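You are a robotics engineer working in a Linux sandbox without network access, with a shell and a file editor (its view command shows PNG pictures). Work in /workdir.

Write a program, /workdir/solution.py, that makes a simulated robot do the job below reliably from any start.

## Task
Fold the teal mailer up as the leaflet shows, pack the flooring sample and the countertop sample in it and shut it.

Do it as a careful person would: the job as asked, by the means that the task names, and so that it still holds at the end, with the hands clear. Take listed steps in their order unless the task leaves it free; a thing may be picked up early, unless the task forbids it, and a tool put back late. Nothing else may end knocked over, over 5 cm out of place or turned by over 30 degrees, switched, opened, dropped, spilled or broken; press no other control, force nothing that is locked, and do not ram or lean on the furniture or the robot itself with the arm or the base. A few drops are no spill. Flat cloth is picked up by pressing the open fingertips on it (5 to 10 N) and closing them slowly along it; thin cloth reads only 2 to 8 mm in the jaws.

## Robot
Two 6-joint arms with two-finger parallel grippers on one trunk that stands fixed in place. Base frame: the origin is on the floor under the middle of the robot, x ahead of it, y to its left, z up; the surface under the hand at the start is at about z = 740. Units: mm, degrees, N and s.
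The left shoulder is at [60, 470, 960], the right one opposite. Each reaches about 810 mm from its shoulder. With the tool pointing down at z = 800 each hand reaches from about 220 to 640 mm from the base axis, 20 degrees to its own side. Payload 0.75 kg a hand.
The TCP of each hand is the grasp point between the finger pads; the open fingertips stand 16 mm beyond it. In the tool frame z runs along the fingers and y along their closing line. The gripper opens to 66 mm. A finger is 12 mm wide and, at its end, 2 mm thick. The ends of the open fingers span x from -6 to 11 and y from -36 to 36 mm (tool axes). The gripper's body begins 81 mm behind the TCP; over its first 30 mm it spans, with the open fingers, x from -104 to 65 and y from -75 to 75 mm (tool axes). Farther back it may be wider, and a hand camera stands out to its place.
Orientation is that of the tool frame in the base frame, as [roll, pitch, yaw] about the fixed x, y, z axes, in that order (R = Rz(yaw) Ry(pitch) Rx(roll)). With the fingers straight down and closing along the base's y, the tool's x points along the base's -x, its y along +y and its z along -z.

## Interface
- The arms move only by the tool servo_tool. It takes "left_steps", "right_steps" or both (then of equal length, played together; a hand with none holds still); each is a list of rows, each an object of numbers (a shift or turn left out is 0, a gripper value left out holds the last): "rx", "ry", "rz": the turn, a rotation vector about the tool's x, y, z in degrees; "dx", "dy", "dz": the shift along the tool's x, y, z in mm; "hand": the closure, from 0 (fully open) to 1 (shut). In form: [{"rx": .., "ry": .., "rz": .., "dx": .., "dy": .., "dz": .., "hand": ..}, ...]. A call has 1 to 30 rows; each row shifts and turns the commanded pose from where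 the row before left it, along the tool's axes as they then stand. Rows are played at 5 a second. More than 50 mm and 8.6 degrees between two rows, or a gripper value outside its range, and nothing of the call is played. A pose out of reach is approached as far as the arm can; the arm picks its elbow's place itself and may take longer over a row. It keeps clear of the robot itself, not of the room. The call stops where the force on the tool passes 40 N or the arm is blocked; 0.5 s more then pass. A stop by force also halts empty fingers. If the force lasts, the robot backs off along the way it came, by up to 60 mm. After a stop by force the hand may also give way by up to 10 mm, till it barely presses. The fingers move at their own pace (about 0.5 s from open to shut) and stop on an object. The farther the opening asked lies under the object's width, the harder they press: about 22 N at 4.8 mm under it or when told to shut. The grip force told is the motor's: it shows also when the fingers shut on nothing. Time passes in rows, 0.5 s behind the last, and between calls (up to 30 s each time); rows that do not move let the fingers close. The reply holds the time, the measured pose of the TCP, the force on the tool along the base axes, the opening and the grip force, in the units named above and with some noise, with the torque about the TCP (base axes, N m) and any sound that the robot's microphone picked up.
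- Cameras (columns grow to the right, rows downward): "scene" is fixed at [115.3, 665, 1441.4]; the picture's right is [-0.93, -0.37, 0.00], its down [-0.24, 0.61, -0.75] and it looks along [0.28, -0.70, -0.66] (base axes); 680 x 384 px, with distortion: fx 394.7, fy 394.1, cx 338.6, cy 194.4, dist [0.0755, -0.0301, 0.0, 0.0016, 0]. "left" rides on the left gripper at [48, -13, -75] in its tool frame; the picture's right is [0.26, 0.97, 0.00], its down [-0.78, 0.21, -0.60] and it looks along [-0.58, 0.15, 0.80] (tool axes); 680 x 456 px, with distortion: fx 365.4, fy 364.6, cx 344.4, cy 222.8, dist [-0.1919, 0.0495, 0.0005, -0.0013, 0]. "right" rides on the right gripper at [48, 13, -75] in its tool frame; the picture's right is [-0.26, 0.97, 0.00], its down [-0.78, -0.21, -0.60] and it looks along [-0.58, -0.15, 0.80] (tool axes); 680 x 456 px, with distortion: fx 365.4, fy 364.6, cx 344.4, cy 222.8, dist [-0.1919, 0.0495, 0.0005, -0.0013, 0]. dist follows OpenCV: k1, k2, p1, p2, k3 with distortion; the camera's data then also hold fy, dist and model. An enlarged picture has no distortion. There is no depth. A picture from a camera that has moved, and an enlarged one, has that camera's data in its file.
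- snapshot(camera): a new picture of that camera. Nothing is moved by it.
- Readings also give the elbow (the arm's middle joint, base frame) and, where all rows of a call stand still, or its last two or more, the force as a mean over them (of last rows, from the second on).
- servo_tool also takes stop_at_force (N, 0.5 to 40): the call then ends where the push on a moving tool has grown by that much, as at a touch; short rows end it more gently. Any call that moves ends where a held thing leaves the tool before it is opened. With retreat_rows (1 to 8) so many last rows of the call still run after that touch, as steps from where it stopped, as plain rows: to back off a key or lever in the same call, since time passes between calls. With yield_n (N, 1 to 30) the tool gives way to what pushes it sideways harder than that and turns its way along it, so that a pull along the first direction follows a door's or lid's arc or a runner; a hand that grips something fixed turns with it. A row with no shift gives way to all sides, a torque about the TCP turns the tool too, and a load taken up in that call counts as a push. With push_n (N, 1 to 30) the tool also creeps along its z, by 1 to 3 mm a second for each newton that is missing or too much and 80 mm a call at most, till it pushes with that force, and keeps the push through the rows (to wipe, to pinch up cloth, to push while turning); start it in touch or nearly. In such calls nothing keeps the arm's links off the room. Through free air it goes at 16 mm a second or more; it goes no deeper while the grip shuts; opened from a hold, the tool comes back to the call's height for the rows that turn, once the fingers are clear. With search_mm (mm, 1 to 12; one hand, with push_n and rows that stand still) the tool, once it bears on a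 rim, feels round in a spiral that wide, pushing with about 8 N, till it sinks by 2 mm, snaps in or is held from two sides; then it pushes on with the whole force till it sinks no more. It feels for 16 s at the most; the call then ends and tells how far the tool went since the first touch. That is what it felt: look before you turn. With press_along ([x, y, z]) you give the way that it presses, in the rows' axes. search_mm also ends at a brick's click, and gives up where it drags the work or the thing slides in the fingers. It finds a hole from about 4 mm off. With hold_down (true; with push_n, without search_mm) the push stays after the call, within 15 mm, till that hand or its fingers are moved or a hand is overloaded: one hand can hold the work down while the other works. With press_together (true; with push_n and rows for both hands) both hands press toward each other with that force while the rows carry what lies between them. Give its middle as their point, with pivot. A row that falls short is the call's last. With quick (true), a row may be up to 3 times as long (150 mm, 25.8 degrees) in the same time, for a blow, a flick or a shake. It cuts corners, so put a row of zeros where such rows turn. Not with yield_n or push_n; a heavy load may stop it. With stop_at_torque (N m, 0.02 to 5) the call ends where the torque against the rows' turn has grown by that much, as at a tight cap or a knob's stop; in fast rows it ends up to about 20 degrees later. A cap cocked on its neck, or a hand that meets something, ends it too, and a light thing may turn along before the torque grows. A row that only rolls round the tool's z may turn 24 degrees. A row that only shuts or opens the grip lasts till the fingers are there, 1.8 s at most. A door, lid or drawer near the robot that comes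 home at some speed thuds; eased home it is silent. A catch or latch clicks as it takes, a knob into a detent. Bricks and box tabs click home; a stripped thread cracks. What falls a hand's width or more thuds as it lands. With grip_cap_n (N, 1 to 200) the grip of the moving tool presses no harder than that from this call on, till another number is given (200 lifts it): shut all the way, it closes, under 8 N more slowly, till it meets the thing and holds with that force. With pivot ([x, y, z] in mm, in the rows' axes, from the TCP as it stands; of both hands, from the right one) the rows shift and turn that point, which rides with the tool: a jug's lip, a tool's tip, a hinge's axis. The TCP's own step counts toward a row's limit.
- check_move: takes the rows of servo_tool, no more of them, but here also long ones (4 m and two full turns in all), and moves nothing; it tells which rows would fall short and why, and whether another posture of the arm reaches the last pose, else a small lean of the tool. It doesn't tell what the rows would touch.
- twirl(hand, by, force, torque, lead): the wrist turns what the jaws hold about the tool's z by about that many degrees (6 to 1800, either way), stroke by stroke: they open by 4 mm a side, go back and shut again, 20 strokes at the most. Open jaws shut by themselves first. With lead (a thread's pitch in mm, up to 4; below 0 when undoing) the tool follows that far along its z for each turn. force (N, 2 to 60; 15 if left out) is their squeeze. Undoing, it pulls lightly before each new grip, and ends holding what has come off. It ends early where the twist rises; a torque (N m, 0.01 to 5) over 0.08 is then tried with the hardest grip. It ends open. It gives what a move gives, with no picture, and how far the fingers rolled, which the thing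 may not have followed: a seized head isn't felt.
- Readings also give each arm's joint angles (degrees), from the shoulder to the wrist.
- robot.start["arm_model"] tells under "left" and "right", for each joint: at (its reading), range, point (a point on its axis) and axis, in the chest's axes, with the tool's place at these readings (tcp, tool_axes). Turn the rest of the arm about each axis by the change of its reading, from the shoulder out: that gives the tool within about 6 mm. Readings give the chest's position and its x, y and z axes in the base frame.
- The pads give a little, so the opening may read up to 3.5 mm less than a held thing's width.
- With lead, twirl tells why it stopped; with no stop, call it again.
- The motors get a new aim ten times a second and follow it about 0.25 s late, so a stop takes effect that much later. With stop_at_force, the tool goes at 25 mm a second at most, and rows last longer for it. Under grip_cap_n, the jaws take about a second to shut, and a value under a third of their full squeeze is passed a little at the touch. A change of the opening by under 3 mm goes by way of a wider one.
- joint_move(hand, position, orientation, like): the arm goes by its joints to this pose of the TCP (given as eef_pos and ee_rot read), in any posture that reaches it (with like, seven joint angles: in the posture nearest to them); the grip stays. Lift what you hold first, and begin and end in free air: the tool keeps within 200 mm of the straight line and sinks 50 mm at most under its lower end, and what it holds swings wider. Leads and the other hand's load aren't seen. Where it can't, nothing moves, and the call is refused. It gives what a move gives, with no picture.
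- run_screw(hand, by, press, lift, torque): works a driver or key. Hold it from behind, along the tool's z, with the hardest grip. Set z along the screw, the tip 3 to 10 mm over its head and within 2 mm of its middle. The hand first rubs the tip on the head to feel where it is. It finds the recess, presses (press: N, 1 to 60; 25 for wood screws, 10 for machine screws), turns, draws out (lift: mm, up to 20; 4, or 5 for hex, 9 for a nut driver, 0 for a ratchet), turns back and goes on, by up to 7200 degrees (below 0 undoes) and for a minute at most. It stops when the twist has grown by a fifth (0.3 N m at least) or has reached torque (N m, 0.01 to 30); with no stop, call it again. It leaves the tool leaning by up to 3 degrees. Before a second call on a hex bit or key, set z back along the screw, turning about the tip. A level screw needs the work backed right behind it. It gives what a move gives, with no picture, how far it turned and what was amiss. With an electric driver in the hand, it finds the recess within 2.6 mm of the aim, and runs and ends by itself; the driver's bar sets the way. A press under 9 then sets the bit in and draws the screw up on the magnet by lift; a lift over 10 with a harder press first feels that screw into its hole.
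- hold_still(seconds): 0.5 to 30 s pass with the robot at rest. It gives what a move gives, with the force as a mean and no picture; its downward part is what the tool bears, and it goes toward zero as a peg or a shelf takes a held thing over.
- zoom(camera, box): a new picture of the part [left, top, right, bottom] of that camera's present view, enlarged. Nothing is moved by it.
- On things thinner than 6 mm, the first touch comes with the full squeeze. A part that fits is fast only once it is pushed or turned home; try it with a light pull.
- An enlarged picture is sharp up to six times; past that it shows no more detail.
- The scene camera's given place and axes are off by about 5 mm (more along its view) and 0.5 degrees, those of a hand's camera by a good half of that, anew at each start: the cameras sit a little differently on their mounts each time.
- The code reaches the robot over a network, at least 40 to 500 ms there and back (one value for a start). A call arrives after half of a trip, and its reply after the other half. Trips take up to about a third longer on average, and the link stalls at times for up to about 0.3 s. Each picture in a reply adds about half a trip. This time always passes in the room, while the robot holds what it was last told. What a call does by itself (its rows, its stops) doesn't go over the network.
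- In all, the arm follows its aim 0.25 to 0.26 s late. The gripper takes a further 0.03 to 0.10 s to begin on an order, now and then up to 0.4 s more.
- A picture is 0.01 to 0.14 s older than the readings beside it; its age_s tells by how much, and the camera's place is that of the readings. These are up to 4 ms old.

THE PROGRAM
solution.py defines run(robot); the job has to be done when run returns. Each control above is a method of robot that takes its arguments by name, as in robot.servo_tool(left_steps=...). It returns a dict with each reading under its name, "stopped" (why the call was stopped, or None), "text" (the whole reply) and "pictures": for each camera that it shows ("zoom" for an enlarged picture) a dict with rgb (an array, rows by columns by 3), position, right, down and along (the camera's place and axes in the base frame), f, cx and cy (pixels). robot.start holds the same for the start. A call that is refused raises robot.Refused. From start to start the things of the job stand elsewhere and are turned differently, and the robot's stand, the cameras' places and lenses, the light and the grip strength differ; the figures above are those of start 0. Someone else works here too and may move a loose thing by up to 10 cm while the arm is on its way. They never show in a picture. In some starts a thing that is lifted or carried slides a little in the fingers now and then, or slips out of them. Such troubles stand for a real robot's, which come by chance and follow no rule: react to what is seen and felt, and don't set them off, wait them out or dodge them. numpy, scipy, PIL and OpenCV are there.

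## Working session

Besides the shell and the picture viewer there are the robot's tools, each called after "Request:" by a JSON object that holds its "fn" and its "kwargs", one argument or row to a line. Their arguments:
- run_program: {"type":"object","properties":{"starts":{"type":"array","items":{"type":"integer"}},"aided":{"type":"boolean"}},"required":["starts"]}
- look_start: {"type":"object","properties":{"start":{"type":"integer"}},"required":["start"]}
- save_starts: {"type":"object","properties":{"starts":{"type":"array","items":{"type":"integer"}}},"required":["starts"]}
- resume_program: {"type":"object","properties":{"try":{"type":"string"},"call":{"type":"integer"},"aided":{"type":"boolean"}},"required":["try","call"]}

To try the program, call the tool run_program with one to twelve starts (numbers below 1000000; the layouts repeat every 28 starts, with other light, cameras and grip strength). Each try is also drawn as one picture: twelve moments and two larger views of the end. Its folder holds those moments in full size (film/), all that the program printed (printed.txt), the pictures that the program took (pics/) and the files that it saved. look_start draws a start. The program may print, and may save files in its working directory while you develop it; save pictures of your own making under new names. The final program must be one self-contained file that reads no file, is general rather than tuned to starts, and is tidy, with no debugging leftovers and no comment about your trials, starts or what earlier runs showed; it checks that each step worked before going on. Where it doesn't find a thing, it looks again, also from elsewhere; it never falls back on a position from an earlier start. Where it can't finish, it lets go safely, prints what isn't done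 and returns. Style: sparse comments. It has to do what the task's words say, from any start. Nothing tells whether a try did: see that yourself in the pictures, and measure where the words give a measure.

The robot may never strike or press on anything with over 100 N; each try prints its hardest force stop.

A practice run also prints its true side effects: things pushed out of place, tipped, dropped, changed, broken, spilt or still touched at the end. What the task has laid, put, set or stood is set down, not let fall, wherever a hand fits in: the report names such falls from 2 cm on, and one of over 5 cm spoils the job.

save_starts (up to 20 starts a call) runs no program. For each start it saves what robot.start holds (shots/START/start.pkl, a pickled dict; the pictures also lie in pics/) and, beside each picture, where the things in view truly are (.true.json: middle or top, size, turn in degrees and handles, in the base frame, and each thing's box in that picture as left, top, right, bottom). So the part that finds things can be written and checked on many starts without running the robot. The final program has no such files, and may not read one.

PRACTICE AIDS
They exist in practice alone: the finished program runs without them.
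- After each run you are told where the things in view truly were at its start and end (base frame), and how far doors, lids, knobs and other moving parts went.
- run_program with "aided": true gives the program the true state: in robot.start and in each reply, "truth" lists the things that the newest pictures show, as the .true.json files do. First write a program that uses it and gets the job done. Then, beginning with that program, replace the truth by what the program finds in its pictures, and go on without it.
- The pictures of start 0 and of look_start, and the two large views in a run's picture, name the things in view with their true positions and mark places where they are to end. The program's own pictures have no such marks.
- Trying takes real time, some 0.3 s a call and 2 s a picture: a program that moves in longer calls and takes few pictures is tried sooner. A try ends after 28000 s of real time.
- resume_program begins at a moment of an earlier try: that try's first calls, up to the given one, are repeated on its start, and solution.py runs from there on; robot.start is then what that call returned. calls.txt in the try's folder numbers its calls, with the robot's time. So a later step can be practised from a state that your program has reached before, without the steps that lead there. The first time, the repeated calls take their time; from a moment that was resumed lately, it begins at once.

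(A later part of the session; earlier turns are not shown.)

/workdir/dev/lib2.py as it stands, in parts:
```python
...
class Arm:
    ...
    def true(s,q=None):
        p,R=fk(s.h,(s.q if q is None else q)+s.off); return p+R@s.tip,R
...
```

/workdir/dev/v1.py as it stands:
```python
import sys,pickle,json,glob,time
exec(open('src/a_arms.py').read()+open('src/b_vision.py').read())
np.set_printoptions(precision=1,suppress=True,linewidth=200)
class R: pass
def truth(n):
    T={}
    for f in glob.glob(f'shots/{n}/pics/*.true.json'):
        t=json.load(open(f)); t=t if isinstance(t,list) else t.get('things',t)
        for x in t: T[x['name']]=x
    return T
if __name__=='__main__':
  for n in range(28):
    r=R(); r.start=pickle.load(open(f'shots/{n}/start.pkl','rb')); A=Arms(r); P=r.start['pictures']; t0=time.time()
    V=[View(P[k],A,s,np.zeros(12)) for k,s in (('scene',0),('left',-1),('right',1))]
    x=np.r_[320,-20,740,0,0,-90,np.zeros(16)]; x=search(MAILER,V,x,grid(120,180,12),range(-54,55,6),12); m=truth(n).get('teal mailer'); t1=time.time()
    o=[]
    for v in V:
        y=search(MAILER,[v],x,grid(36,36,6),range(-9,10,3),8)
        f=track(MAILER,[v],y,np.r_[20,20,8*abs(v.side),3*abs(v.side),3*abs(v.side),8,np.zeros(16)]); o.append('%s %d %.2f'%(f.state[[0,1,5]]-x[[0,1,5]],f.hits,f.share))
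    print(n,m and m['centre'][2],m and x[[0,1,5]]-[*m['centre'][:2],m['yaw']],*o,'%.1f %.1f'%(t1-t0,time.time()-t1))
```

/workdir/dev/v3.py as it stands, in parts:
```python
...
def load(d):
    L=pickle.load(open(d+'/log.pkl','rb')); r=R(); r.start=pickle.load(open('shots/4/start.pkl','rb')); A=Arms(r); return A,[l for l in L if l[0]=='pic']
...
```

```bash
cd /workdir && cat dev/s2.py dev/s3.py dev/s4.py dev/s5.py dev/s6.py dev/s9.py
```

```text
def s_drag3(b): b.place(b.r); drag(b,(348,0),-90)
def grip(b,h,value,cap=200,rest=3):
    b.a[h].grip=float(value); b.play({h:[b.a[h].row()]},rest=rest,grip_cap_n=cap)
def across(b,s,lean,tilt=0):
    c,k=cs(lean); return rot(b.M[:,0],tilt)@b.F((-s*k,0,-c),x=(-s,0,0))
def wallhold(b,s,u,tilt=0):
    h=HAND[s]; a=b.a[h]; a.tip=TIP.copy(); R=across(b,s,28,tilt); c,k=cs(tilt); P=b.world(u,-56.6-42*k,b.z[h]+42*c)
    b.go(**{h:[(P+60*UP-R[:,2]*30,R,.35,FREE),(P-R[:,2]*35,R),(P,R)]}); grip(b,h,1)
    b.go(**{h:[(a.rebase(),None,1,-16*UP)]}); b.calm(h); b.show(h,'wall')
def letgo(b,h,value=.4,far=60):
    a=b.a[h]; p,R=a.true(a.qd); b.go(**{h:[(p,R,None,FREE),(p,R,value),(p,R),(p,R),(p-R[:,2]*far,R)]})
def frontear(b,s):
    b.place(b.r); h=HAND[s]; a=b.a[h]; a.tip=TIP.copy(); R=across(b,s,15,2); r=35; z=b.z[h]+31
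    def at(t,gap=None,dz=0):
        u,v=r*np.array(cs(t)); gap=max(0,v+10) if gap is None else gap
        return b.world(s*(90+u),-59+v-gap/2,z+dz),rot(b.M[:,0],np.interp(t,(-10,50),(-12,0)))@R,1-gap/66
    b.go(**{h:[(*at(-55,0,70),FREE),at(-55)]})
    for ts in ((-40,-25,-10,5,20,35,50),(60,75,90,105),(120,130,140)):
        b.go(**{h:[(*at(t),crease(60,max(0,t),r)*(b.M@[-s*cs(t)[1],cs(t)[0],0])*(t<125)) for t in ts]},step=12); b.show(h,'ear')
    b.go(**{h:[at(150,20),at(162,10),(at(180,0)[0]+b.M@[0,1.5,0],R,1)]},rest=25); b.show(h,'pinch')
    b.go(**{h:[at(160,18),at(140),at(120),at(100),at(85),at(85,None,70)]},step=15); b.show(h,'done')
def s_earR(b): b.place(b.r); wallhold(b,-1,-45); frontear(b,1); letgo(b,'left'); b.watch()
def s_earL(b): b.place(b.r); park(b,-1); wallhold(b,1,40); frontear(b,-1); letgo(b,'right'); b.watch()

def carry(b,h,c,yaw):
    a=b.a[h]; b.place(b.r); p,R=a.true(a.qd); uv=b.local(p); R=b.M.T@R; y0=np.degrees(np.arctan2(b.M[1,0],b.M[0,0])); c0=b.c; c=np.array([*c,740.]); n=int(2+abs(yaw-y0)/8)
    b.go(**{h:[(c0+(c-c0)*t+rot(UP,y0+(yaw-y0)*t)@uv+UP,rot(UP,y0+(yaw-y0)*t)@R,None,FREE) for t in np.arange(1,n+1)/n]},step=8,turn=3); b.settle(h); b.c=c; b.M=rot(UP,yaw); b.show(h,'carried')
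    b.go(**{h:[(a.rebase()-UP,None,1,-16*UP)]}); b.calm(h)
def s_earL2(b): carry(b,'right',(310,0),-90); frontear(b,-1); lift(b,'left',z=130); carry(b,'right',(308,25),-76); letgo(b,'right')
def s_wh(b): wallhold(b,1,40)
def s_dragA(b): b.place(b.r); drag(b,(305,0),-90)
def s_dragB(b): b.place(b.r); drag(b,(384,0),-90)
def s_backR(b): park(b,-1); pry(b,'right back ear',cap=8); b.place(b.r); hold(b,{-1:(-50,10)},20); fold(b,'right back ear',6); lift(b,'left')
def s_backL(b): park(b,1); pry(b,'left back ear',cap=8); b.place(b.r); hold(b,{1:(50,10)},20); fold(b,'left back ear',6); lift(b,'right')
def along(b,lean,tilt=0,m=1):
    c,k=cs(lean); return rot(b.M[:,1],tilt)@b.F((0,k,-c),x=(0,-m,0))
def earpoint(b,s,t,a,d,u=88):
    c,k=cs(t); return b.world(s*u,56.6+a*c-d*k,b.z[HAND[s]]+1.5+a*k+d*c)
def swing(b,s,up,out,start,end,lean,m):
    h=HAND[s]; a=b.a[h]; a.tip=TIP.copy(); at=lambda t:earpoint(b,s,t,up,out,86); R=lambda t:along(b,lean+t-end,0,m)
    b.go(**{h:[(at(start)+40*UP-R(start)[:,2]*30,R(start),.55,FREE),(at(start)-R(start)[:,2]*30,None),(at(start),None)]}); b.settle(h); grip(b,h,1); b.show(h,'pinch')
    off=a.true()[0]-at(start); load=lambda t:-UP*np.interp(t,(0,60,90),(5,12,16))
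    for ks in np.array_split(np.linspace(start,end,13)[1:],3):
        b.go(**{h:[(at(k)+off,R(k),1,load(k)) for k in ks]},step=2.5,turn=2.5); b.show(h,'raise')
    return lambda k:(at(k)+off,R(k),1)
def stroke(b,start,end,lean):
    b.place(b.r); at=swing(b,-1,14,34,start,end,lean,1); rest=.65*(end-12)
    b.n+=1; b.r=b.robot.hold_still(seconds=4); b.show('left','held')
    b.go(left=[(*at(t),-UP*(t-rest)/3) for t in np.linspace(end,rest+8,4)[1:]],step=5); letgo(b,'left',.55,45); b.show('left','off')
def s_raise1(b): park(b,1); stroke(b,0,58,38); stroke(b,29,86,34)
def s_dragF(b): b.place(b.r); drag(b,(340,15),-62)
def s_dragC(b): b.place(b.r); drag(b,(302,25),-75)
def s_pryF(b): park(b,-1); pry(b,'front wall',21,12,20,3,10,-1,.6)
def s_foldF(b): hold(b,{-1:(-40,18)},23,35,holdpose); fold(b,'front wall',10,12,lean=15,end=154,slow=2.5); lift(b,"left")
def s_pryIR(b): park(b,-1); pry(b,'right inner wall',30,9)
def s_pryIL(b): pry(b,'left inner wall',30,9)
def upright(b,s,lean): return rot(UP,s*25)@across(b,s,lean,8)
def haul(b,s,up=42,out=33,lean=-46,end=95):
    b.place(b.r); h=HAND[s]; a=b.a[h]; a.tip=TIP.copy(); at=lambda t:earpoint(b,s,t,up,out,87); R=lambda t:along(b,lean+min(t,88),0,1); z=R(0)[:,2]
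    b.go(**{h:[(at(0)+70*UP,R(35),.55,FREE),(at(0)+25*UP,None),(at(0),R(0))]}); b.settle(h); grip(b,h,1); b.show(h,'pinch')
    off=a.true()[0]-at(0)
    for ks in np.array_split(np.linspace(0,end,13)[1:],3):
        b.go(**{h:[(at(k)+off,R(k),1,-UP*np.interp(k,(40,80),(2,10))) for k in ks]},step=2.5,turn=2); b.show(h,'raise')
    b.calm(h); b.show(h,'calm')
def s_raise(b): b.place(b.r); wallhold(b,1,40); haul(b,-1); letgo(b,'right',.4,90); b.show('left','alone')
def sidepose(b,s,lean,v,twist,m=-1):
    def at(u,z,beta,g=66,F=(0,0),k=0):
        R=rot(b.M[:,1],s*beta)@along(b,lean,0,m)@rot(UP,-s*twist*min(1,beta/10)); c,n=cs(beta); k=(k-.5)*g
        return b.world(s*(u+k*c),v,b.z[HAND[s]]+z-k*n),R,1-g/66,-F[0]*s*b.M[:,0]-F[1]*UP
    return at
def phase1(b,s):
    b.place(b.r); h=HAND[s]; b.a[h].tip=TIP.copy(); at=sidepose(b,s,0,-8,0,1)
    def arc(t):
        c,k=cs(t); r=np.interp(t,(0,45),(122,106)); return at(95+r*c,4+r*k,45,66,(2*k,0))
    b.go(**{h:[at(240,110,30),at(240,25,45),at(238,5,45)]}); b.show(h,'start')
    for ts in ((0,),(8,16,24,32),(42,52,62,72),(82,92)):
        b.go(**{h:[arc(t) for t in ts]},step=6); b.show(h,'lift')
    b.n+=1; b.r=b.robot.hold_still(seconds=4)
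    b.go(**{h:[arc(70),arc(50),at(200,75,45),at(235,90,40)]},step=12); b.show(h,'up')
def inner(b,s,lean=8):
    at=sidepose(b,s,lean,-8,0,1); return lambda u,z,beta,g,F=(0,0):at(u,z,beta,g,F,1)
def phase2(b,s):
    b.place(b.r); h=HAND[s]; I=inner(b,s)
    b.go(**{h:[I(215,110,35,20),I(205,66,35,20)]}); b.show(h,'round')
    b.go(**{h:[I(175,68,35,20),I(150,84,35,25),I(122,97,30,33),I(96,101,24,42,(2,0))]},step=6); b.show(h,'over')
def ease(b,h,by,down=7):
    a=b.a[h]; p=a.rebase(); R=a.true(a.qd)[1]; T=rot(b.M[:,0],-by); H=b.world(0,56.6,1.5)
    b.go(**{h:[(H+T@(p-H),T@R,None,-down*UP)]},step=1.5); b.settle(h); b.calm(h); b.show(h,'eased')
def chain(b,w):
    t=np.cumsum([ang(b,w+' '+n) for n in ('outer wall','wall top','inner wall')]); P=np.array([93.3,1.5])+np.cumsum([L*np.array(cs(a)) for L,a in zip((65,6.7,64),t)],0)
    a=b.a[w]; print(b.n,'ang',np.diff(t,prepend=0),'tab',P[2],'gap',a.gap,'grip',b.r[w+'_finger_force'],'tip',b.local(a.true()[0]),'bw',ang(b,'back wall'))
def staple(b,s):
    b.place(b.r); h=HAND[s]; a=b.a[h]; I=inner(b,s); b.heard=''
    b.go(**{h:[I(80,99,22,42,(2,1)),I(70,90,22,34,(2,2)),I(67,78,20,30,(2,2)),I(66,66,20,29,(2,3)),I(66,54,16,28,(2,3)),I(66,46,12,28,(2,3))]},step=4,grip_cap_n=200); chain(b,h)
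    b.wait(18); chain(b,h)
    b.go(**{h:[I(64,26,0,30,(2,2))]+[I(94-g,np.interp(g,(14,30),(20,24)),0,g) for g in range(29,13,-1)]},step=3); chain(b,h)
    b.go(**{h:[I(94-g,np.interp(g,(6,13),(16,20)),0,g) for g in np.arange(13,5.9,-.5)]},step=3,rest=2); chain(b,h)
    p=a.true()[0]; z=a.true(a.qd)[0][2]; p[2]=z
    b.go(**{h:[(p-UP*k*.4,None,1-(6+k*.3)/66) for k in range(20)]}); chain(b,h)
    top=p-s*2.5*b.M[:,0]; top[2]=740+b.z[h]+69; R=a.true(a.qd)[1]
    b.go(**{h:[(p,None,.7),(top+12*UP,None),(top+12*UP,None,1),(top+3*UP,None)]},step=12); b.settle(h,n=2)
    b.go(**{h:[(top-2*UP,None,1,-F*UP) for F in (4,12,20,26)]},rest=4); chain(b,h)
    b.go(**{h:[(top,None,1,FREE),(top+15*UP,None)]}); chain(b,h); return p
def wallgrip(b,s,v=5,z=28):
    h=HAND[s]; b.place(b.r); R=rot(b.M[:,1],s*4)@along(b,8); P=b.world(s*90,v,b.z[h]+z)
    b.go(**{h:[(P+62*UP,R,.6,FREE),(P,R)]},step=15); b.settle(h,n=2); grip(b,h,1); b.go(**{h:[(b.a[h].rebase(),None,1,-10*UP)]}); b.calm(h); b.show(h,'wallgrip')
def s_stR(b): ease(b,'left',3.8); staple(b,1)
def s_p1R(b): phase1(b,1)
def s_p2R(b): phase2(b,1)
def s_swap(b): wallgrip(b,1); letgo(b,'left',.6,90); park(b,-1,300,300); carry(b,'right',(305,-15),-105)
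def s_p1L(b): phase1(b,-1)
def s_p2L(b): phase2(b,-1)
def s_stL(b): staple(b,-1); letgo(b,'right',.6,90); b.show('right','free')

def lidpoint(b,t,u,r,off=0):
    c,k=cs(t); return b.world(u,56.6-r*k-off*c,66.7+r*c-off*k)
def lidback(b,h,u,end=-60):
    b.place(b.r); b.a[h].tip=TIP.copy(); R=rot(b.M[:,1],30*SIDE[h]*-1)@along(b,22)
    b.go(**{h:[(lidpoint(b,15,u+70,145),R,1,FREE),(lidpoint(b,8,u,145),R)]})
    b.go(**{h:[(lidpoint(b,t,u,150,6),R) for t in np.linspace(0,end,8)]},step=7,rest=20); b.show(h,'lid')
    b.go(**{h:[(lidpoint(b,t,u,145,6),R) for t in np.linspace(end,-15,4)]+[(lidpoint(b,0,u+100,150),R)]},step=15); b.show(h,'lid')
def s_lid(b): b.press('left',-19*UP); b.calm('left'); b.show('left','firm'); lidback(b,'right',-5)
def s_stL0(b): staple(b,-1)
def s_home(b): carry(b,'right',(335,0),-90); letgo(b,'right',.6,90); park(b,-1,300,300); b.place(b.r)
def reachable(b,h,p,options):
    a=b.a[h]; return min(options,key=lambda R:abs(ik(h,p-R@a.tip,R,np.array([40,30,70,0,60,0.]))[5]-40))
def pack(b,name,h,z,size):
    a=b.a[h]; a.tip=TIP.copy(); t=thing(b.r,name) or dict(centre={'right':(428,-337),'left':(332,350)}[h],yaw={'right':99,'left':54}[h]); P=np.array([*t['centre'][:2],740+b.z[h]+7])
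    R=reachable(b,h,P,[frame(-UP,x=rot(UP,t['yaw']+k)@(1,0,0)) for k in (0,180)])
    b.go(**{h:[(P+150*UP,R,0,FREE),(P+25*UP,R)]}); b.settle(h,n=2); b.go(**{h:[(P,R)]},step=8); grip(b,h,1); b.show(h,'grasp')
    b.place(b.r); Q=b.world(0,4,b.z[h]+z+7); R=b.F(-UP,x=(SIDE[h],0,0)); R=rot(UP,0)@R
    b.go(**{h:[(P+130*UP,None),(Q*[1,1,0]+870*UP,R),(Q*[1,1,0]+830*UP,R)]},step=20); b.settle(h,n=2); b.show(h,'over')
    b.go(**{h:[(Q-3*UP,R)]},step=7,rest=2); b.show(h,'down')
    b.go(**{h:[(Q,R),(Q,R,1-(size+6)/66),(Q,R),(Q,R),(Q+100*UP,R)]},step=15); t=thing(b.r,name); print(t and (b.local(np.array(t['centre'])),t['yaw'],t['size']))
    park(b,-SIDE[h],300,300)
def s_pack(b): pack(b,'flooring sample','right',3,48); pack(b,'countertop sample','left',19,52)
def lidaxes(b,t):
    c,k=cs(t); return b.M@(0,-k,c),b.M@(0,-c,-k)
def onlid(b,t,u,r,n=0):
    e,f=lidaxes(b,t); return b.world(u,62,66.5+b.z['right'])+r*e+n*f
def ontuck(b,t,bend,u,d,n=0):
    e,f=lidaxes(b,t+bend); return onlid(b,t,u,109.2)+d*e+n*f
def tuck(b,s,start=-35,m=1):
    b.place(b.r); h=HAND[s]; a=b.a[h]; a.tip=TIP.copy(); c,k=cs(72)
    def at(t,bend,out=0):
        e=lidaxes(b,t+bend)[0]; z=-c*e-k*s*b.M[:,0]; return ontuck(b,t,bend,s*52,36)-out*z,frame(z,x=m*e)
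    b.go(**{h:[(*at(start,0,75),0,FREE),at(start,0)]}); grip(b,h,1); b.show(h,'tuck')
    b.go(**{h:[at(t,bend) for t,bend in zip(np.linspace(start,-5,9),np.linspace(0,112,9))]},step=6,turn=4); b.show(h,'bent'); b.wait(6)
    b.go(**{h:[at(-5,95),at(-5,80),at(-5,68),(*at(-5,68),.4),at(-5,68),at(-5,68,75)]},step=15); b.show(h,'off')
def s_tuck(b): tuck(b,1)
def wing(b,s,m=1):
    b.place(b.r); h=HAND[s]; a=b.a[h]; a.tip=TIP.copy(); e,f=lidaxes(b,-5); c,k=cs(60); R=frame(-c*e-k*s*b.M[:,0],x=m*e)
    def at(t,gap=66,r=42,out=0):
        u,n=r*np.array(cs(t)); return onlid(b,-5,s*(81.8+u),56,n+2-gap/2)-out*R[:,2],R,1-gap/66
    b.go(**{h:[(*at(-45,66,42,70),FREE),at(-45)]})
    for ts in ((-25,-5,15,30,45),(60,75,90,105),(120,135)):
        b.go(**{h:[at(t,66 if t<95 else 42*cs(t)[1]+12) for t in ts]},step=10); b.show(h,'wing')
    b.go(**{h:[at(150,24,38),at(165,12,35),(at(180,0,33)[0],R,1)]},rest=25); b.show(h,'pinch')
    b.go(**{h:[at(160,22,36),at(140,42),at(120,55),at(100,62),at(85,66,42,70)]},step=15); b.show(h,'done')
def fronthold(b,s):
    h=HAND[s]; b.place(b.r); b.a[h].tip=TIP.copy(); R=across(b,s,20,4); P=b.world(s*10,-56.6,b.z[h]+42)
    b.go(**{h:[(P+75*UP+b.M@(s*40,-10,0),R,.55,FREE),(P-R[:,2]*40,R),(P,R)]}); grip(b,h,1)
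    b.go(**{h:[(b.a[h].rebase(),None,1,-16*UP)]}); b.calm(h); b.show(h,'front')
def s_wingR(b): fronthold(b,-1); wing(b,1); letgo(b,'left',.55,70); park(b,-1,300,300)
def s_wingL(b): fronthold(b,1); wing(b,-1); letgo(b,'right',.55,70)
def shut(b,s):
    b.place(b.r); h=HAND[s]; o=HAND[-s]; b.a[h].tip=TIP.copy(); u=s*15; side=rot(b.M[:,1],s*15)
    def at(t,bend,off=0):
        P=ontuck(b,t,bend,u,38,-2.5-off); D=b.M.T@(onlid(b,t,u,87,-4)-P); lean=max(-5,np.degrees(np.arctan2(D[2],D[1]))); gap=66 if lean==-5 else min(66,np.linalg.norm(D)); c,k=cs(lean)
        return P+b.M@(0,c,k)*gap/2,side@across(b,-s,0,lean),1-gap/66
    b.go(**{h:[(b.world(s*60,-60,235),at(0,66)[1],0,FREE),(at(-5,66)[0]+30*UP,None),at(-5,66,4)]})
    b.go(**{h:[at(t,np.interp(t,(0,45),(68,80))) for t in np.linspace(0,45,6)]},step=7); b.show(h,'lid')
    R=rot(b.M[:,0],-22)@rot(b.M[:,1],-s*25)@along(b,0,0,-1); P=b.world(-s*15,62+6,b.z[o]+42)
    b.go(**{o:[(P+b.M@(-s*130,40,60),R,0,FREE),(P+b.M@(0,25,10),R),(P,R)]}); b.show(o,'stop')
    for way in ([(48,92),(52,108)],[(58,109),(65,108)]):
        b.go(**{h:[at(*k) for k in way]},step=4); b.show(h,'tuck')
    def press(t,lean,gap):
        c,k=cs(lean); return onlid(b,t,u,90,-2)-b.M@(0,c,k)*gap/2,side@across(b,-s,0,lean),1-gap/66
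    b.go(**{h:[press(70,25,55),press(80,8,66),press(90,0,66)]},step=4); b.show(h,'down')
    b.press(h,-8*UP); b.show(h,'pressed'); b.wait(8); lift(b,h,o,z=140); b.show(h,'off'); b.wait(15); b.show(h,'later')
def s_shut(b): shut(b,1)
def s_at(b): b.c=np.array([345,0,740.]); b.M=rot(UP,-90)
def shut(b,s):
    b.place(b.r); h=HAND[s]; a=b.a[h]; a.tip=TIP.copy()
    def at(v,z,tilt=0,lean=12):
        c,k=cs(tilt); return b.world(0,v+33*c,b.z[h]+z+33*k),rot(b.M[:,0],tilt)@rot(b.M[:,1],s*lean)@across(b,-s,0),0
    arc=lambda t,r=125:at(62-r*cs(t)[1],66.5+r*cs(t)[0],0,np.interp(t,(0,50),(25,8)))
    b.go(**{h:[(*at(20,230,0,30),FREE),at(70,222,0,30),arc(-10,140),arc(-10,130)]}); b.settle(h); b.show(h,'behind')
    for ts in ((0,10,20),(30,40,50,55)):
        b.go(**{h:[arc(t) for t in ts]},step=5); b.show(h,'arc')
    b.settle(h)
    for v,z in ((-41,120),(-41,105),(-39,92),(-38,84),(-41,78),(-50,73)):
        b.go(**{h:[(*at(v,z,0,8),-2*UP)]},step=2.5); b.show(h,'down')
    b.go(**{h:[(*at(-50,78,-10,8),-10*UP)]},step=2.5); b.show(h,'press'); b.wait(8); lift(b,h,z=140); b.show(h,'off'); b.wait(20); b.show(h,'later')
def s_shut(b): park(b,-1,300,300); shut(b,1)
def camlook(b,h,target,eye,up):
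    sg=SIDE[h]; pos=np.array([48,-13*sg,-75.]); C=np.array([[.26*sg,.97,0],[-.78,.21*sg,-.6],[-.58,.15*sg,.8]]).T
    u,_,vt=np.linalg.svd(C); C=u@vt
    W=frame(target-eye,y=-np.asarray(up,float)); R=W@C.T
    return eye-R@pos+R@TIP,R
```

```bash
cd /workdir; cat dev/v3.py dev/v5.py dev/dry2.py
```

```text
exec(open('dev/v1.py').read().split("if __name__")[0])
def load(d):
    L=pickle.load(open(d+'/log.pkl','rb')); r=R(); r.start=pickle.load(open('shots/4/start.pkl','rb')); A=Arms(r); return A,[l for l in L if l[0]=='pic']
def mkview(A,l,cal=None):
    _,n,cam,p,Q,state,C,T=l; C=cal or C; p=dict(p); p['rgb']=cv2.imdecode(p['rgb'],1); s={'scene':0,'left':-1,'right':1}[cam]
    for h in Q: A[h].q,A[h].gap=Q[h][:2]; A[h].offsets=C[h][6:12]
    v=View(p,A,s,C[s]); v.rgb=p['rgb']; v.slack=Q[s][2] if s else None; v.T=T; v.n=n; return v
if __name__=='__main__':
  out={}
  for d in sorted(glob.glob('runs/077_*')):
    A,L=load(d); x=L[0][5]; M=[]
    for l in L:
        v=mkview(A,l); y=search(MAILER,[v],x,grid(48,48,6),range(-12,13,3),8); k=abs(v.side)
        f=track(MAILER,[v],y,np.r_[20,20,8*k,3*k,3*k,8,np.zeros(16)]); m=f.matches[0]; m.view.maps=m.view.clear=m.view.rgb=None
        M.append((dict(vars(v)),m[1:],f.state,f.hits,f.share,np.median(np.abs(m.misses(MAILER,f.state))) if f.hits else 0))
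    print(d[5:],' '.join('%d/%.2f/%.1f'%m[3:] for m in M[:14])); out[d]=M
  pickle.dump(out,open('dev/D77.pkl','wb'))
exec(open('dev/v4.py').read().split("for d,M in")[0])
MOD['base']=base+[0]*18+[8]*3; MOD['bl']=base+[0]*6+[.15]*6+[0]*6+[8]*3; MOD['bf']=base+[0,.3,.3,0,0,0]+[0]*12+[8]*3
def bundle(M,use,name):
    ms=[m for i,m in M if i in use]
    sp=np.r_[30,30,0,0,0,10,5,5,9,.5,.5,.5,MOD[name],MOD[name],1]; x0=np.r_[X0,np.zeros(73)]; cache={}
    def one(i,m,x):
        c=cal(x,m.view.side); key=(i,x[:6].tobytes(),c.tobytes())
        if key not in cache:
            k2=(i,x[:6].tobytes())
            if k2 not in cache: cache[k2]=MAILER.edges(np.r_[x[:6],np.zeros(16)],m.view.eye)[0][m.index]
            cache[key]=((m.view.project(cache[k2],pose(m.view,c))[0]-m.pixels)*m.normals).sum(1)
        return cache[key]-x[-1]*np.linalg.norm(m.normals,axis=1)
    f=lambda x:np.concatenate([one(i,m,x) for i,m in enumerate(ms)]); x=x0
    for sc in (30,10,3,1.5,1): x,s=solve(f,x,x0,sp,sc,1)
    return x,s,[np.median(np.abs(one(100+i,m,x))) for i,m in M]
cal=lambda x,s:x[6:12] if not s else x[12:45] if s<0 else x[45:78]
def tips(x):
    out=[]
    for s in NAME:
        c=cal(x,s); o=outward(s)
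        for p,R in (((0,226,0),(o,0,-AHEAD)),((80,140,0),(o,0,-AHEAD)),((-57,-40,40),(o,28,-o-.2*AHEAD)),((0,90,40),(-AHEAD,8,-AHEAD)),((0,200,60),(o,45,-AHEAD)),((60,50,130),(o,60,-AHEAD))):
            q=inverse(s,np.array([310+p[0],-s*p[1],740+p[2]]),leaning(*R),np.array([40,30,70,0,60,40.])); P,A=forward(s,q+c[6:12]+c[12:18]*gravity(q)); out.append(rot(UP,-x[5])@(P+A@TIP+c[30:33]-x[:3]))
    return np.array(out)
exec(open('src/c_sight.py').read()); CAL={}
for d,M0 in D.items():
    M=[]
    for i,(vv,m,st,hits,share,_) in enumerate(M0):
        v=View.__new__(View); vars(v).update(vv)
        if v.side: v.g=grav6(v.side,v.q)
        if share>.7: M.append((i,Match(v,*m)))
    X0=M0[0][2][:6].copy(); X0[2:5]=740,0,0
    x,s,r=bundle(M,range(30),'base'); T=tips(x); CAL[d]=x; print(d[5:],'bias %.2f res %.2f %.2f'%(x[-1],np.mean(r),max(r)),'mount',cal(x,-1)[:3],cal(x,1)[:3],cal(s,1)[:3],'base',cal(x,-1)[30:],cal(x,1)[30:]); o=[]
    for use,name in [(range(30),'bl'),(range(30),'bf')]+[([0,1,2]+[3+k for k in ks]+[14+k for k in ks],'base') for ks in ((1,2,7,9),(1,2,5,7,9),(0,2,4,7,8,9))]:
        y,s,r=bundle(M,use,name); e=np.linalg.norm(tips(y)-T,axis=1); o.append('%.2f/%.2f tip %.1f/%.1f'%(np.mean(r),max(r),e.mean(),e.max()))
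    print('    ',' | '.join(o))
pickle.dump(CAL,open('dev/CAL.pkl','wb'))
"""python3 dev/dry2.py [start]: run solution.py on a kinematic fake; prints the least margins per step"""
import sys,pickle,numpy as np,builtins
sys.path.insert(0,'.'); import solution as S
from scipy.spatial.transform import Rotation as Rot
st=pickle.load(open('shots/%s/start.pkl'%(sys.argv[1:] or ['4'])[0],'rb'))
RANGE={s:np.delete(np.array(st['arm_model'][h]['range']),2,0) for s,h in S.NAME.items()}
def grid(x,y,z): return np.array([[a,b,c] for a in np.linspace(*x) for b in np.linspace(*y) for c in np.linspace(*z)])
BODY=np.r_[grid((-18,21,3),(-75,75,9),(-105,-72,3)),grid((-104,-38,4),(-25,25,3),(-140,-100,2)),grid((40,65,2),(-10,10,2),(-92,-68,2)),grid((-40,40,3),(-35,35,3),(-230,-111,5))]
FING=np.array([[x*t+5.5*(1-t),s*(33+30*t),16-68*t] for t in np.linspace(0,1,8) for x in(-25,31) for s in(1,-1)])
LIM=dict(reach=25,dq=5,lim=12,q5=15,low=35,plate=20,hands=35,row=0,far=20)
class Fake:
    class Refused(Exception): pass
    def __init__(s): s.start=dict(st); s.cmd=None; s.m={}; s.t=0; s.t0=0; s.cap=False
    def note(s,k,v):
        if v<s.m.get(k,(1e9,))[0]: s.m[k]=(v,spy.n+1)
    def attach(s):
        if s.cmd is None: A=spy.job.arms; s.cmd={k:A[k].command[:2] for k in S.NAME}; s.q={k:A[k].q.copy() for k in S.NAME}; s.g={k:0 for k in S.NAME}
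    def reply(s):
        s.attach(); r=dict(t=s.t,stopped=None,text='t:',pictures={**st['pictures'],'zoom':st['pictures']['scene']})
        for k,h in S.NAME.items():
            p,R=S.forward(k,s.q[k]); r[h+'_eef_pos']=p; r[h+'_ee_rot']=Rot.from_matrix(R).as_euler('xyz',degrees=True); r[h+'_joint angles']=np.insert(s.q[k],2,0); r[h+'_contact_force']=np.zeros(3); r[h+'_finger_gap']=66*(1-s.g[k]) if s.g[k]<1 else 60. if s.cap else 2.
        return r
    def servo_tool(s,left_steps=None,right_steps=None,**kw):
        s.attach(); s.cap=kw.get('grip_cap_n',200)<20; W={k:w for k,w in ((-1,left_steps),(1,right_steps)) if w}; s.t+=.7
        for i in range(len(next(iter(W.values())))):
            s.t+=.2
            for k,w in W.items():
                h=S.NAME[k][0]; r=w[i]; p,R=s.cmd[k]; d=np.array([r[x] for x in ('dx','dy','dz')]); t=np.array([r[x] for x in ('rx','ry','rz')])
                s.note('row',min(50-np.linalg.norm(d),(8.6-np.linalg.norm(t))*5))
                p=p+R@d; R=R@S.turn(t); s.cmd[k]=(p,R); s.g[k]=r['hand']; a=spy.job.arms[k]
                s.note(h+'reach',603-np.linalg.norm(p-R[:,2]*199.8-S.shoulder(k)))
                q=S.inverse(k,p,R,s.q[k]); s.note(h+'dq',25-np.abs(q-s.q[k]).max()); lim=np.minimum(q-RANGE[k][:,0],RANGE[k][:,1]-q); s.note(h+'lim%d'%(lim.argmin()+1),lim.min()); s.note(h+'q5',abs(q[4]))
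                g=S.gravity(q); q=q+S.SAG*g-a.slack*(S.FRICTION+.1*abs(g))-a.load; P,Q=a.pose(q)
                if P[2]<740: q=a.joints(P+[0,0,740-P[2]],Q,q)
                s.q[k]=q
            B={}
            for k in S.NAME:
                h=S.NAME[k][0]; p,R=S.forward(k,s.q[k]); B[k]=p+BODY@R.T; s.note(h+'far',610-(B[k][:,0]-.25*(B[k][:,2]-740)).max())
                s.note(h+'low',B[k][:,2].min()-740); p,R=s.cmd[k]; K=p+np.r_[BODY,FING]@R.T; s.note(h+"plate",np.maximum(K[:,0]-175,K[:,2]-830).min())
            s.note('hands',np.linalg.norm(B[1][:,None]-B[-1],axis=2).min())
        return s.reply()
    def joint_move(s,**k): return s.reply()
    def hold_still(s,seconds): s.t+=seconds; return s.reply()
    def zoom(s,**k): return s.reply()
    snapshot=zoom
    def report(s,name):
        builtins.print(name,'..%d %.0fs'%(spy.n,s.t-s.t0),' '.join('%s=%.0f@%d'%(k,*v) for k,v in s.m.items() if v[0]<[x for j,x in LIM.items() if j in k][0])); s.m={}; s.t0=s.t
f=Fake(); spy=S.Spy(f); S.DRY=f; S.RESUME=None; S.print=lambda *a,**k:None; S.main(spy); f.report('end')
```

```bash
cd /workdir && cat dev/v1.py dev/v4.py dev/mont.py; ls shots/17/pics; python3 -c "
import json,glob
for n in range(28):
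    T={}
    for f in glob.glob('shots/%d/pics/*.true.json'%n):
        d=json.load(open(f)); d=d if isinstance(d,list) else d.get('things',d)
        for t in d: T[t['name']]=t
    print(n,' | '.join('%s %s%s'%(k[:9],','.join('%d'%x for x in t['centre'][:2]),'/%d'%t['yaw'] if 'sample' in k or 'mailer' in k else '') for k,t in T.items() if 'centre' in t and not k.startswith('teal mailer ')))
print([(k,t.get('size')) for k,t in T.items() if not k.startswith('teal mailer ')])
"; ls runs | tail -12
```

```text
import sys,pickle,json,glob,time
exec(open('src/a_arms.py').read()+open('src/b_vision.py').read())
np.set_printoptions(precision=1,suppress=True,linewidth=200)
class R: pass
def truth(n):
    T={}
    for f in glob.glob(f'shots/{n}/pics/*.true.json'):
        t=json.load(open(f)); t=t if isinstance(t,list) else t.get('things',t)
        for x in t: T[x['name']]=x
    return T
if __name__=='__main__':
  for n in range(28):
    r=R(); r.start=pickle.load(open(f'shots/{n}/start.pkl','rb')); A=Arms(r); P=r.start['pictures']; t0=time.time()
    V=[View(P[k],A,s,np.zeros(12)) for k,s in (('scene',0),('left',-1),('right',1))]
    x=np.r_[320,-20,740,0,0,-90,np.zeros(16)]; x=search(MAILER,V,x,grid(120,180,12),range(-54,55,6),12); m=truth(n).get('teal mailer'); t1=time.time()
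    o=[]
    for v in V:
        y=search(MAILER,[v],x,grid(36,36,6),range(-9,10,3),8)
        f=track(MAILER,[v],y,np.r_[20,20,8*abs(v.side),3*abs(v.side),3*abs(v.side),8,np.zeros(16)]); o.append('%s %d %.2f'%(f.state[[0,1,5]]-x[[0,1,5]],f.hits,f.share))
    print(n,m and m['centre'][2],m and x[[0,1,5]]-[*m['centre'][:2],m['yaw']],*o,'%.1f %.1f'%(t1-t0,time.time()-t1))
exec(open('dev/v1.py').read().split("if __name__")[0])
D=pickle.load(open('dev/D77.pkl','rb'))
def grav6(side,q):
    e,w,Rt=links(side,q); g=gravity(q); c=Rt[:,2]*75; R3=turn((0,0,side*q[0]))@turn((0,q[1]+q[2]-90,0)); R4=R3@turn((side*q[3],0,0)); t=np.cross(c,[0,0,-.95*9.81e-3])
    g[3]=t@R3[:,0]*side; g[4]=t@R4[:,1]; return g
def pose(v,c):
    if not v.side: return v.corrected(c[:6])
    c2=c[:12].copy(); c2[6:]+=c[12:18]*v.g+c[18:24]*v.slack+c[24:30]*np.tanh(v.g/.1); P=v.corrected(c2); P[:3,3]+=c[30:33]; return P
base=[3,3,3,.35,.35,.35,1.5,1.5,1.5,3,3,3]
MOD={'off':base+[0]*21,'flex':base+[0,.3,.3,.5,.5,0]+[0]*15,'lash':base+[0,.3,.3,.5,.5,0]+[.3]*6+[0]*9,'all':base+[0,.3,.3,.5,.5,0]+[.3]*6+[0,0,0,.3,.3,0]+[3]*3,"base":base+[0]*18+[8]*3}
for d,M in D.items():
    ms=[]
    for vv,m,st,hits,share,_ in M:
        v=View.__new__(View); vars(v).update(vv)
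        if v.side: v.g=grav6(v.side,v.q)
        if share>.8: ms.append(Match(v,*m))
    T=ms[0].view.T['teal mailer']; print(d[5:],T['centre'][:2],T['yaw'])
    for name in sys.argv[1].split(','):
        sp=np.r_[30,30,0,0,0,10,5,5,9,.5,.5,.5,MOD[name],MOD[name]]; x0=np.r_[M[0][2][:6],np.zeros(72)]; x0[2:5]=740,0,0
        cal=lambda x,s:x[6:12] if not s else x[12:45] if s<0 else x[45:]
        cache={}
        def one(i,m,x):
            c=cal(x,m.view.side); key=(i,x[:6].tobytes(),c.tobytes())
            if key not in cache:
                k2=(i,x[:6].tobytes())
                if k2 not in cache: cache[k2]=MAILER.edges(np.r_[x[:6],np.zeros(16)],m.view.eye)[0][m.index]
                cache[key]=((m.view.project(cache[k2],pose(m.view,c))[0]-m.pixels)*m.normals).sum(1)
            return cache[key]
        f=lambda x:np.concatenate([one(i,m,x) for i,m in enumerate(ms)]); x=x0
        for sc in (30,10,3,1.5,1): x,s=solve(f,x,x0,sp,sc,1)
        print('  ',name,x[[0,1,5]],'res',' '.join('%.1f'%np.median(np.abs(one(i,m,x))) for i,m in enumerate(ms)))
        if len(sys.argv)>2:
            for k in (-1,1): print('      ',' '.join('%.2f'%a for a,b in zip(cal(x,k),MOD[name]) if b))
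import sys,glob
from PIL import Image, ImageDraw
def mont(files,out='dev/t.png',cols=3,w=680):
    ims=[Image.open(f).convert('RGB') for f in files]
    ims=[i.resize((w,int(i.height*w/i.width))) for i in ims]
    h=max(i.height for i in ims); rows=(len(ims)+cols-1)//cols
    W=Image.new('RGB',(w*cols,h*rows))
    for k,(i,f) in enumerate(zip(ims,files)):
        ImageDraw.Draw(i).text((4,4),f.split('/')[-1][:-4],fill='red',font_size=18); W.paste(i,(w*(k%cols),h*(k//cols)))
    W.save(out)
if __name__=='__main__':
    cols=int(sys.argv[1]); w=int(sys.argv[2]); mont(sys.argv[3:],cols=cols,w=w)
000_left.json
000_left.png
000_left.true.json
000_right.json
000_right.png
000_right.true.json
000_scene.json
000_scene.png
000_scene.true.json
0 teal mail 348,-41/-113 | flooring  344,-343/141 | counterto 401,323/-73
1 teal mail 296,4/-89 | flooring  421,-326/71 | counterto 317,360/180
2 teal mail 341,-97/-91 | flooring  419,-410/38 | counterto 379,246/-151
3 teal mail 310,-31/-95 | flooring  430,-350/126 | counterto 243,302/23
4 teal mail 339,38/-89 | flooring  428,-337/99 | counterto 332,350/54
5 teal mail 279,18/-74 | flooring  258,-291/-12 | counterto 266,419/51
6 teal mail 307,96/-101 | flooring  481,-273/-179 | counterto 512,276/131
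7 teal mail 266,39/-65 | flooring  365,-328/-120 | counterto 334,384/-114
8 teal mail 297,-21/-98 | flooring  379,-298/-175 | counterto 347,301/83
9 teal mail 338,37/-122 | flooring  397,-308/5 | counterto 482,334/132
10 teal mail 366,-87/-110 | flooring  309,-405/111 | counterto 348,295/149
11 teal mail 340,5/-114 | flooring  353,-331/-22 | counterto 436,327/149
12 teal mail 322,-44/-92 | flooring  402,-410/-54 | counterto 360,273/92
13 teal mail 360,-5/-123 | flooring  360,-343/90 | counterto 363,391/24
14 teal mail 324,-26/-111 | flooring  413,-332/-70 | counterto 383,283/-147
15 teal mail 307,1/-125 | flooring  410,-291/-167 | counterto 362,267/167
16 teal mail 311,49/-59 | flooring  427,-345/152 | counterto 309,287/102
17 teal mail 357,-156/-59 | flooring  280,-412/41 | counterto 367,248/-45
18 teal mail 284,-19/-60 | flooring  427,-374/117 | counterto 293,401/93
19 teal mail 255,-82/-111 | flooring  454,-344/153 | counterto 351,316/77
20 teal mail 323,-119/-88 | flooring  510,-439/-96 | counterto 374,225/-163
21 teal mail 363,26/-122 | flooring  488,-333/-29 | counterto 503,323/45
22 teal mail 387,-100/-127 | flooring  377,-360/-101 | counterto 365,251/93
23 teal mail 327,-26/-71 | flooring  336,-321/-147 | counterto 441,322/-157
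24 teal mail 368,-34/-115 | flooring  510,-342/-143 | counterto 493,309/-1
25 teal mail 277,22/-91 | flooring  361,-307/111 | counterto 229,374/131
26 teal mail 352,-38/-112 | flooring  400,-388/14 | counterto 499,331/-177
27 teal mail 308,-41/-101 | flooring  281,-379/-148 | counterto 434,256/171
[('teal mailer', [186.0, 113.0, 3.0]), ('flooring sample', [100.0, 48.0, 16.0]), ('countertop sample', [85.0, 52.0, 17.0])]
073_start4
074_start4
075_start4
076_start4
077_start10
077_start17
077_start19
077_start26
077_start4
077_start5
077_start6
077_start9
```

```bash
cd /workdir && python3 dev/mont.py 3 660 shots/{17,20,22,10,2,6,15,27,25}/pics/000_scene.png
```

```text
(no output)
```

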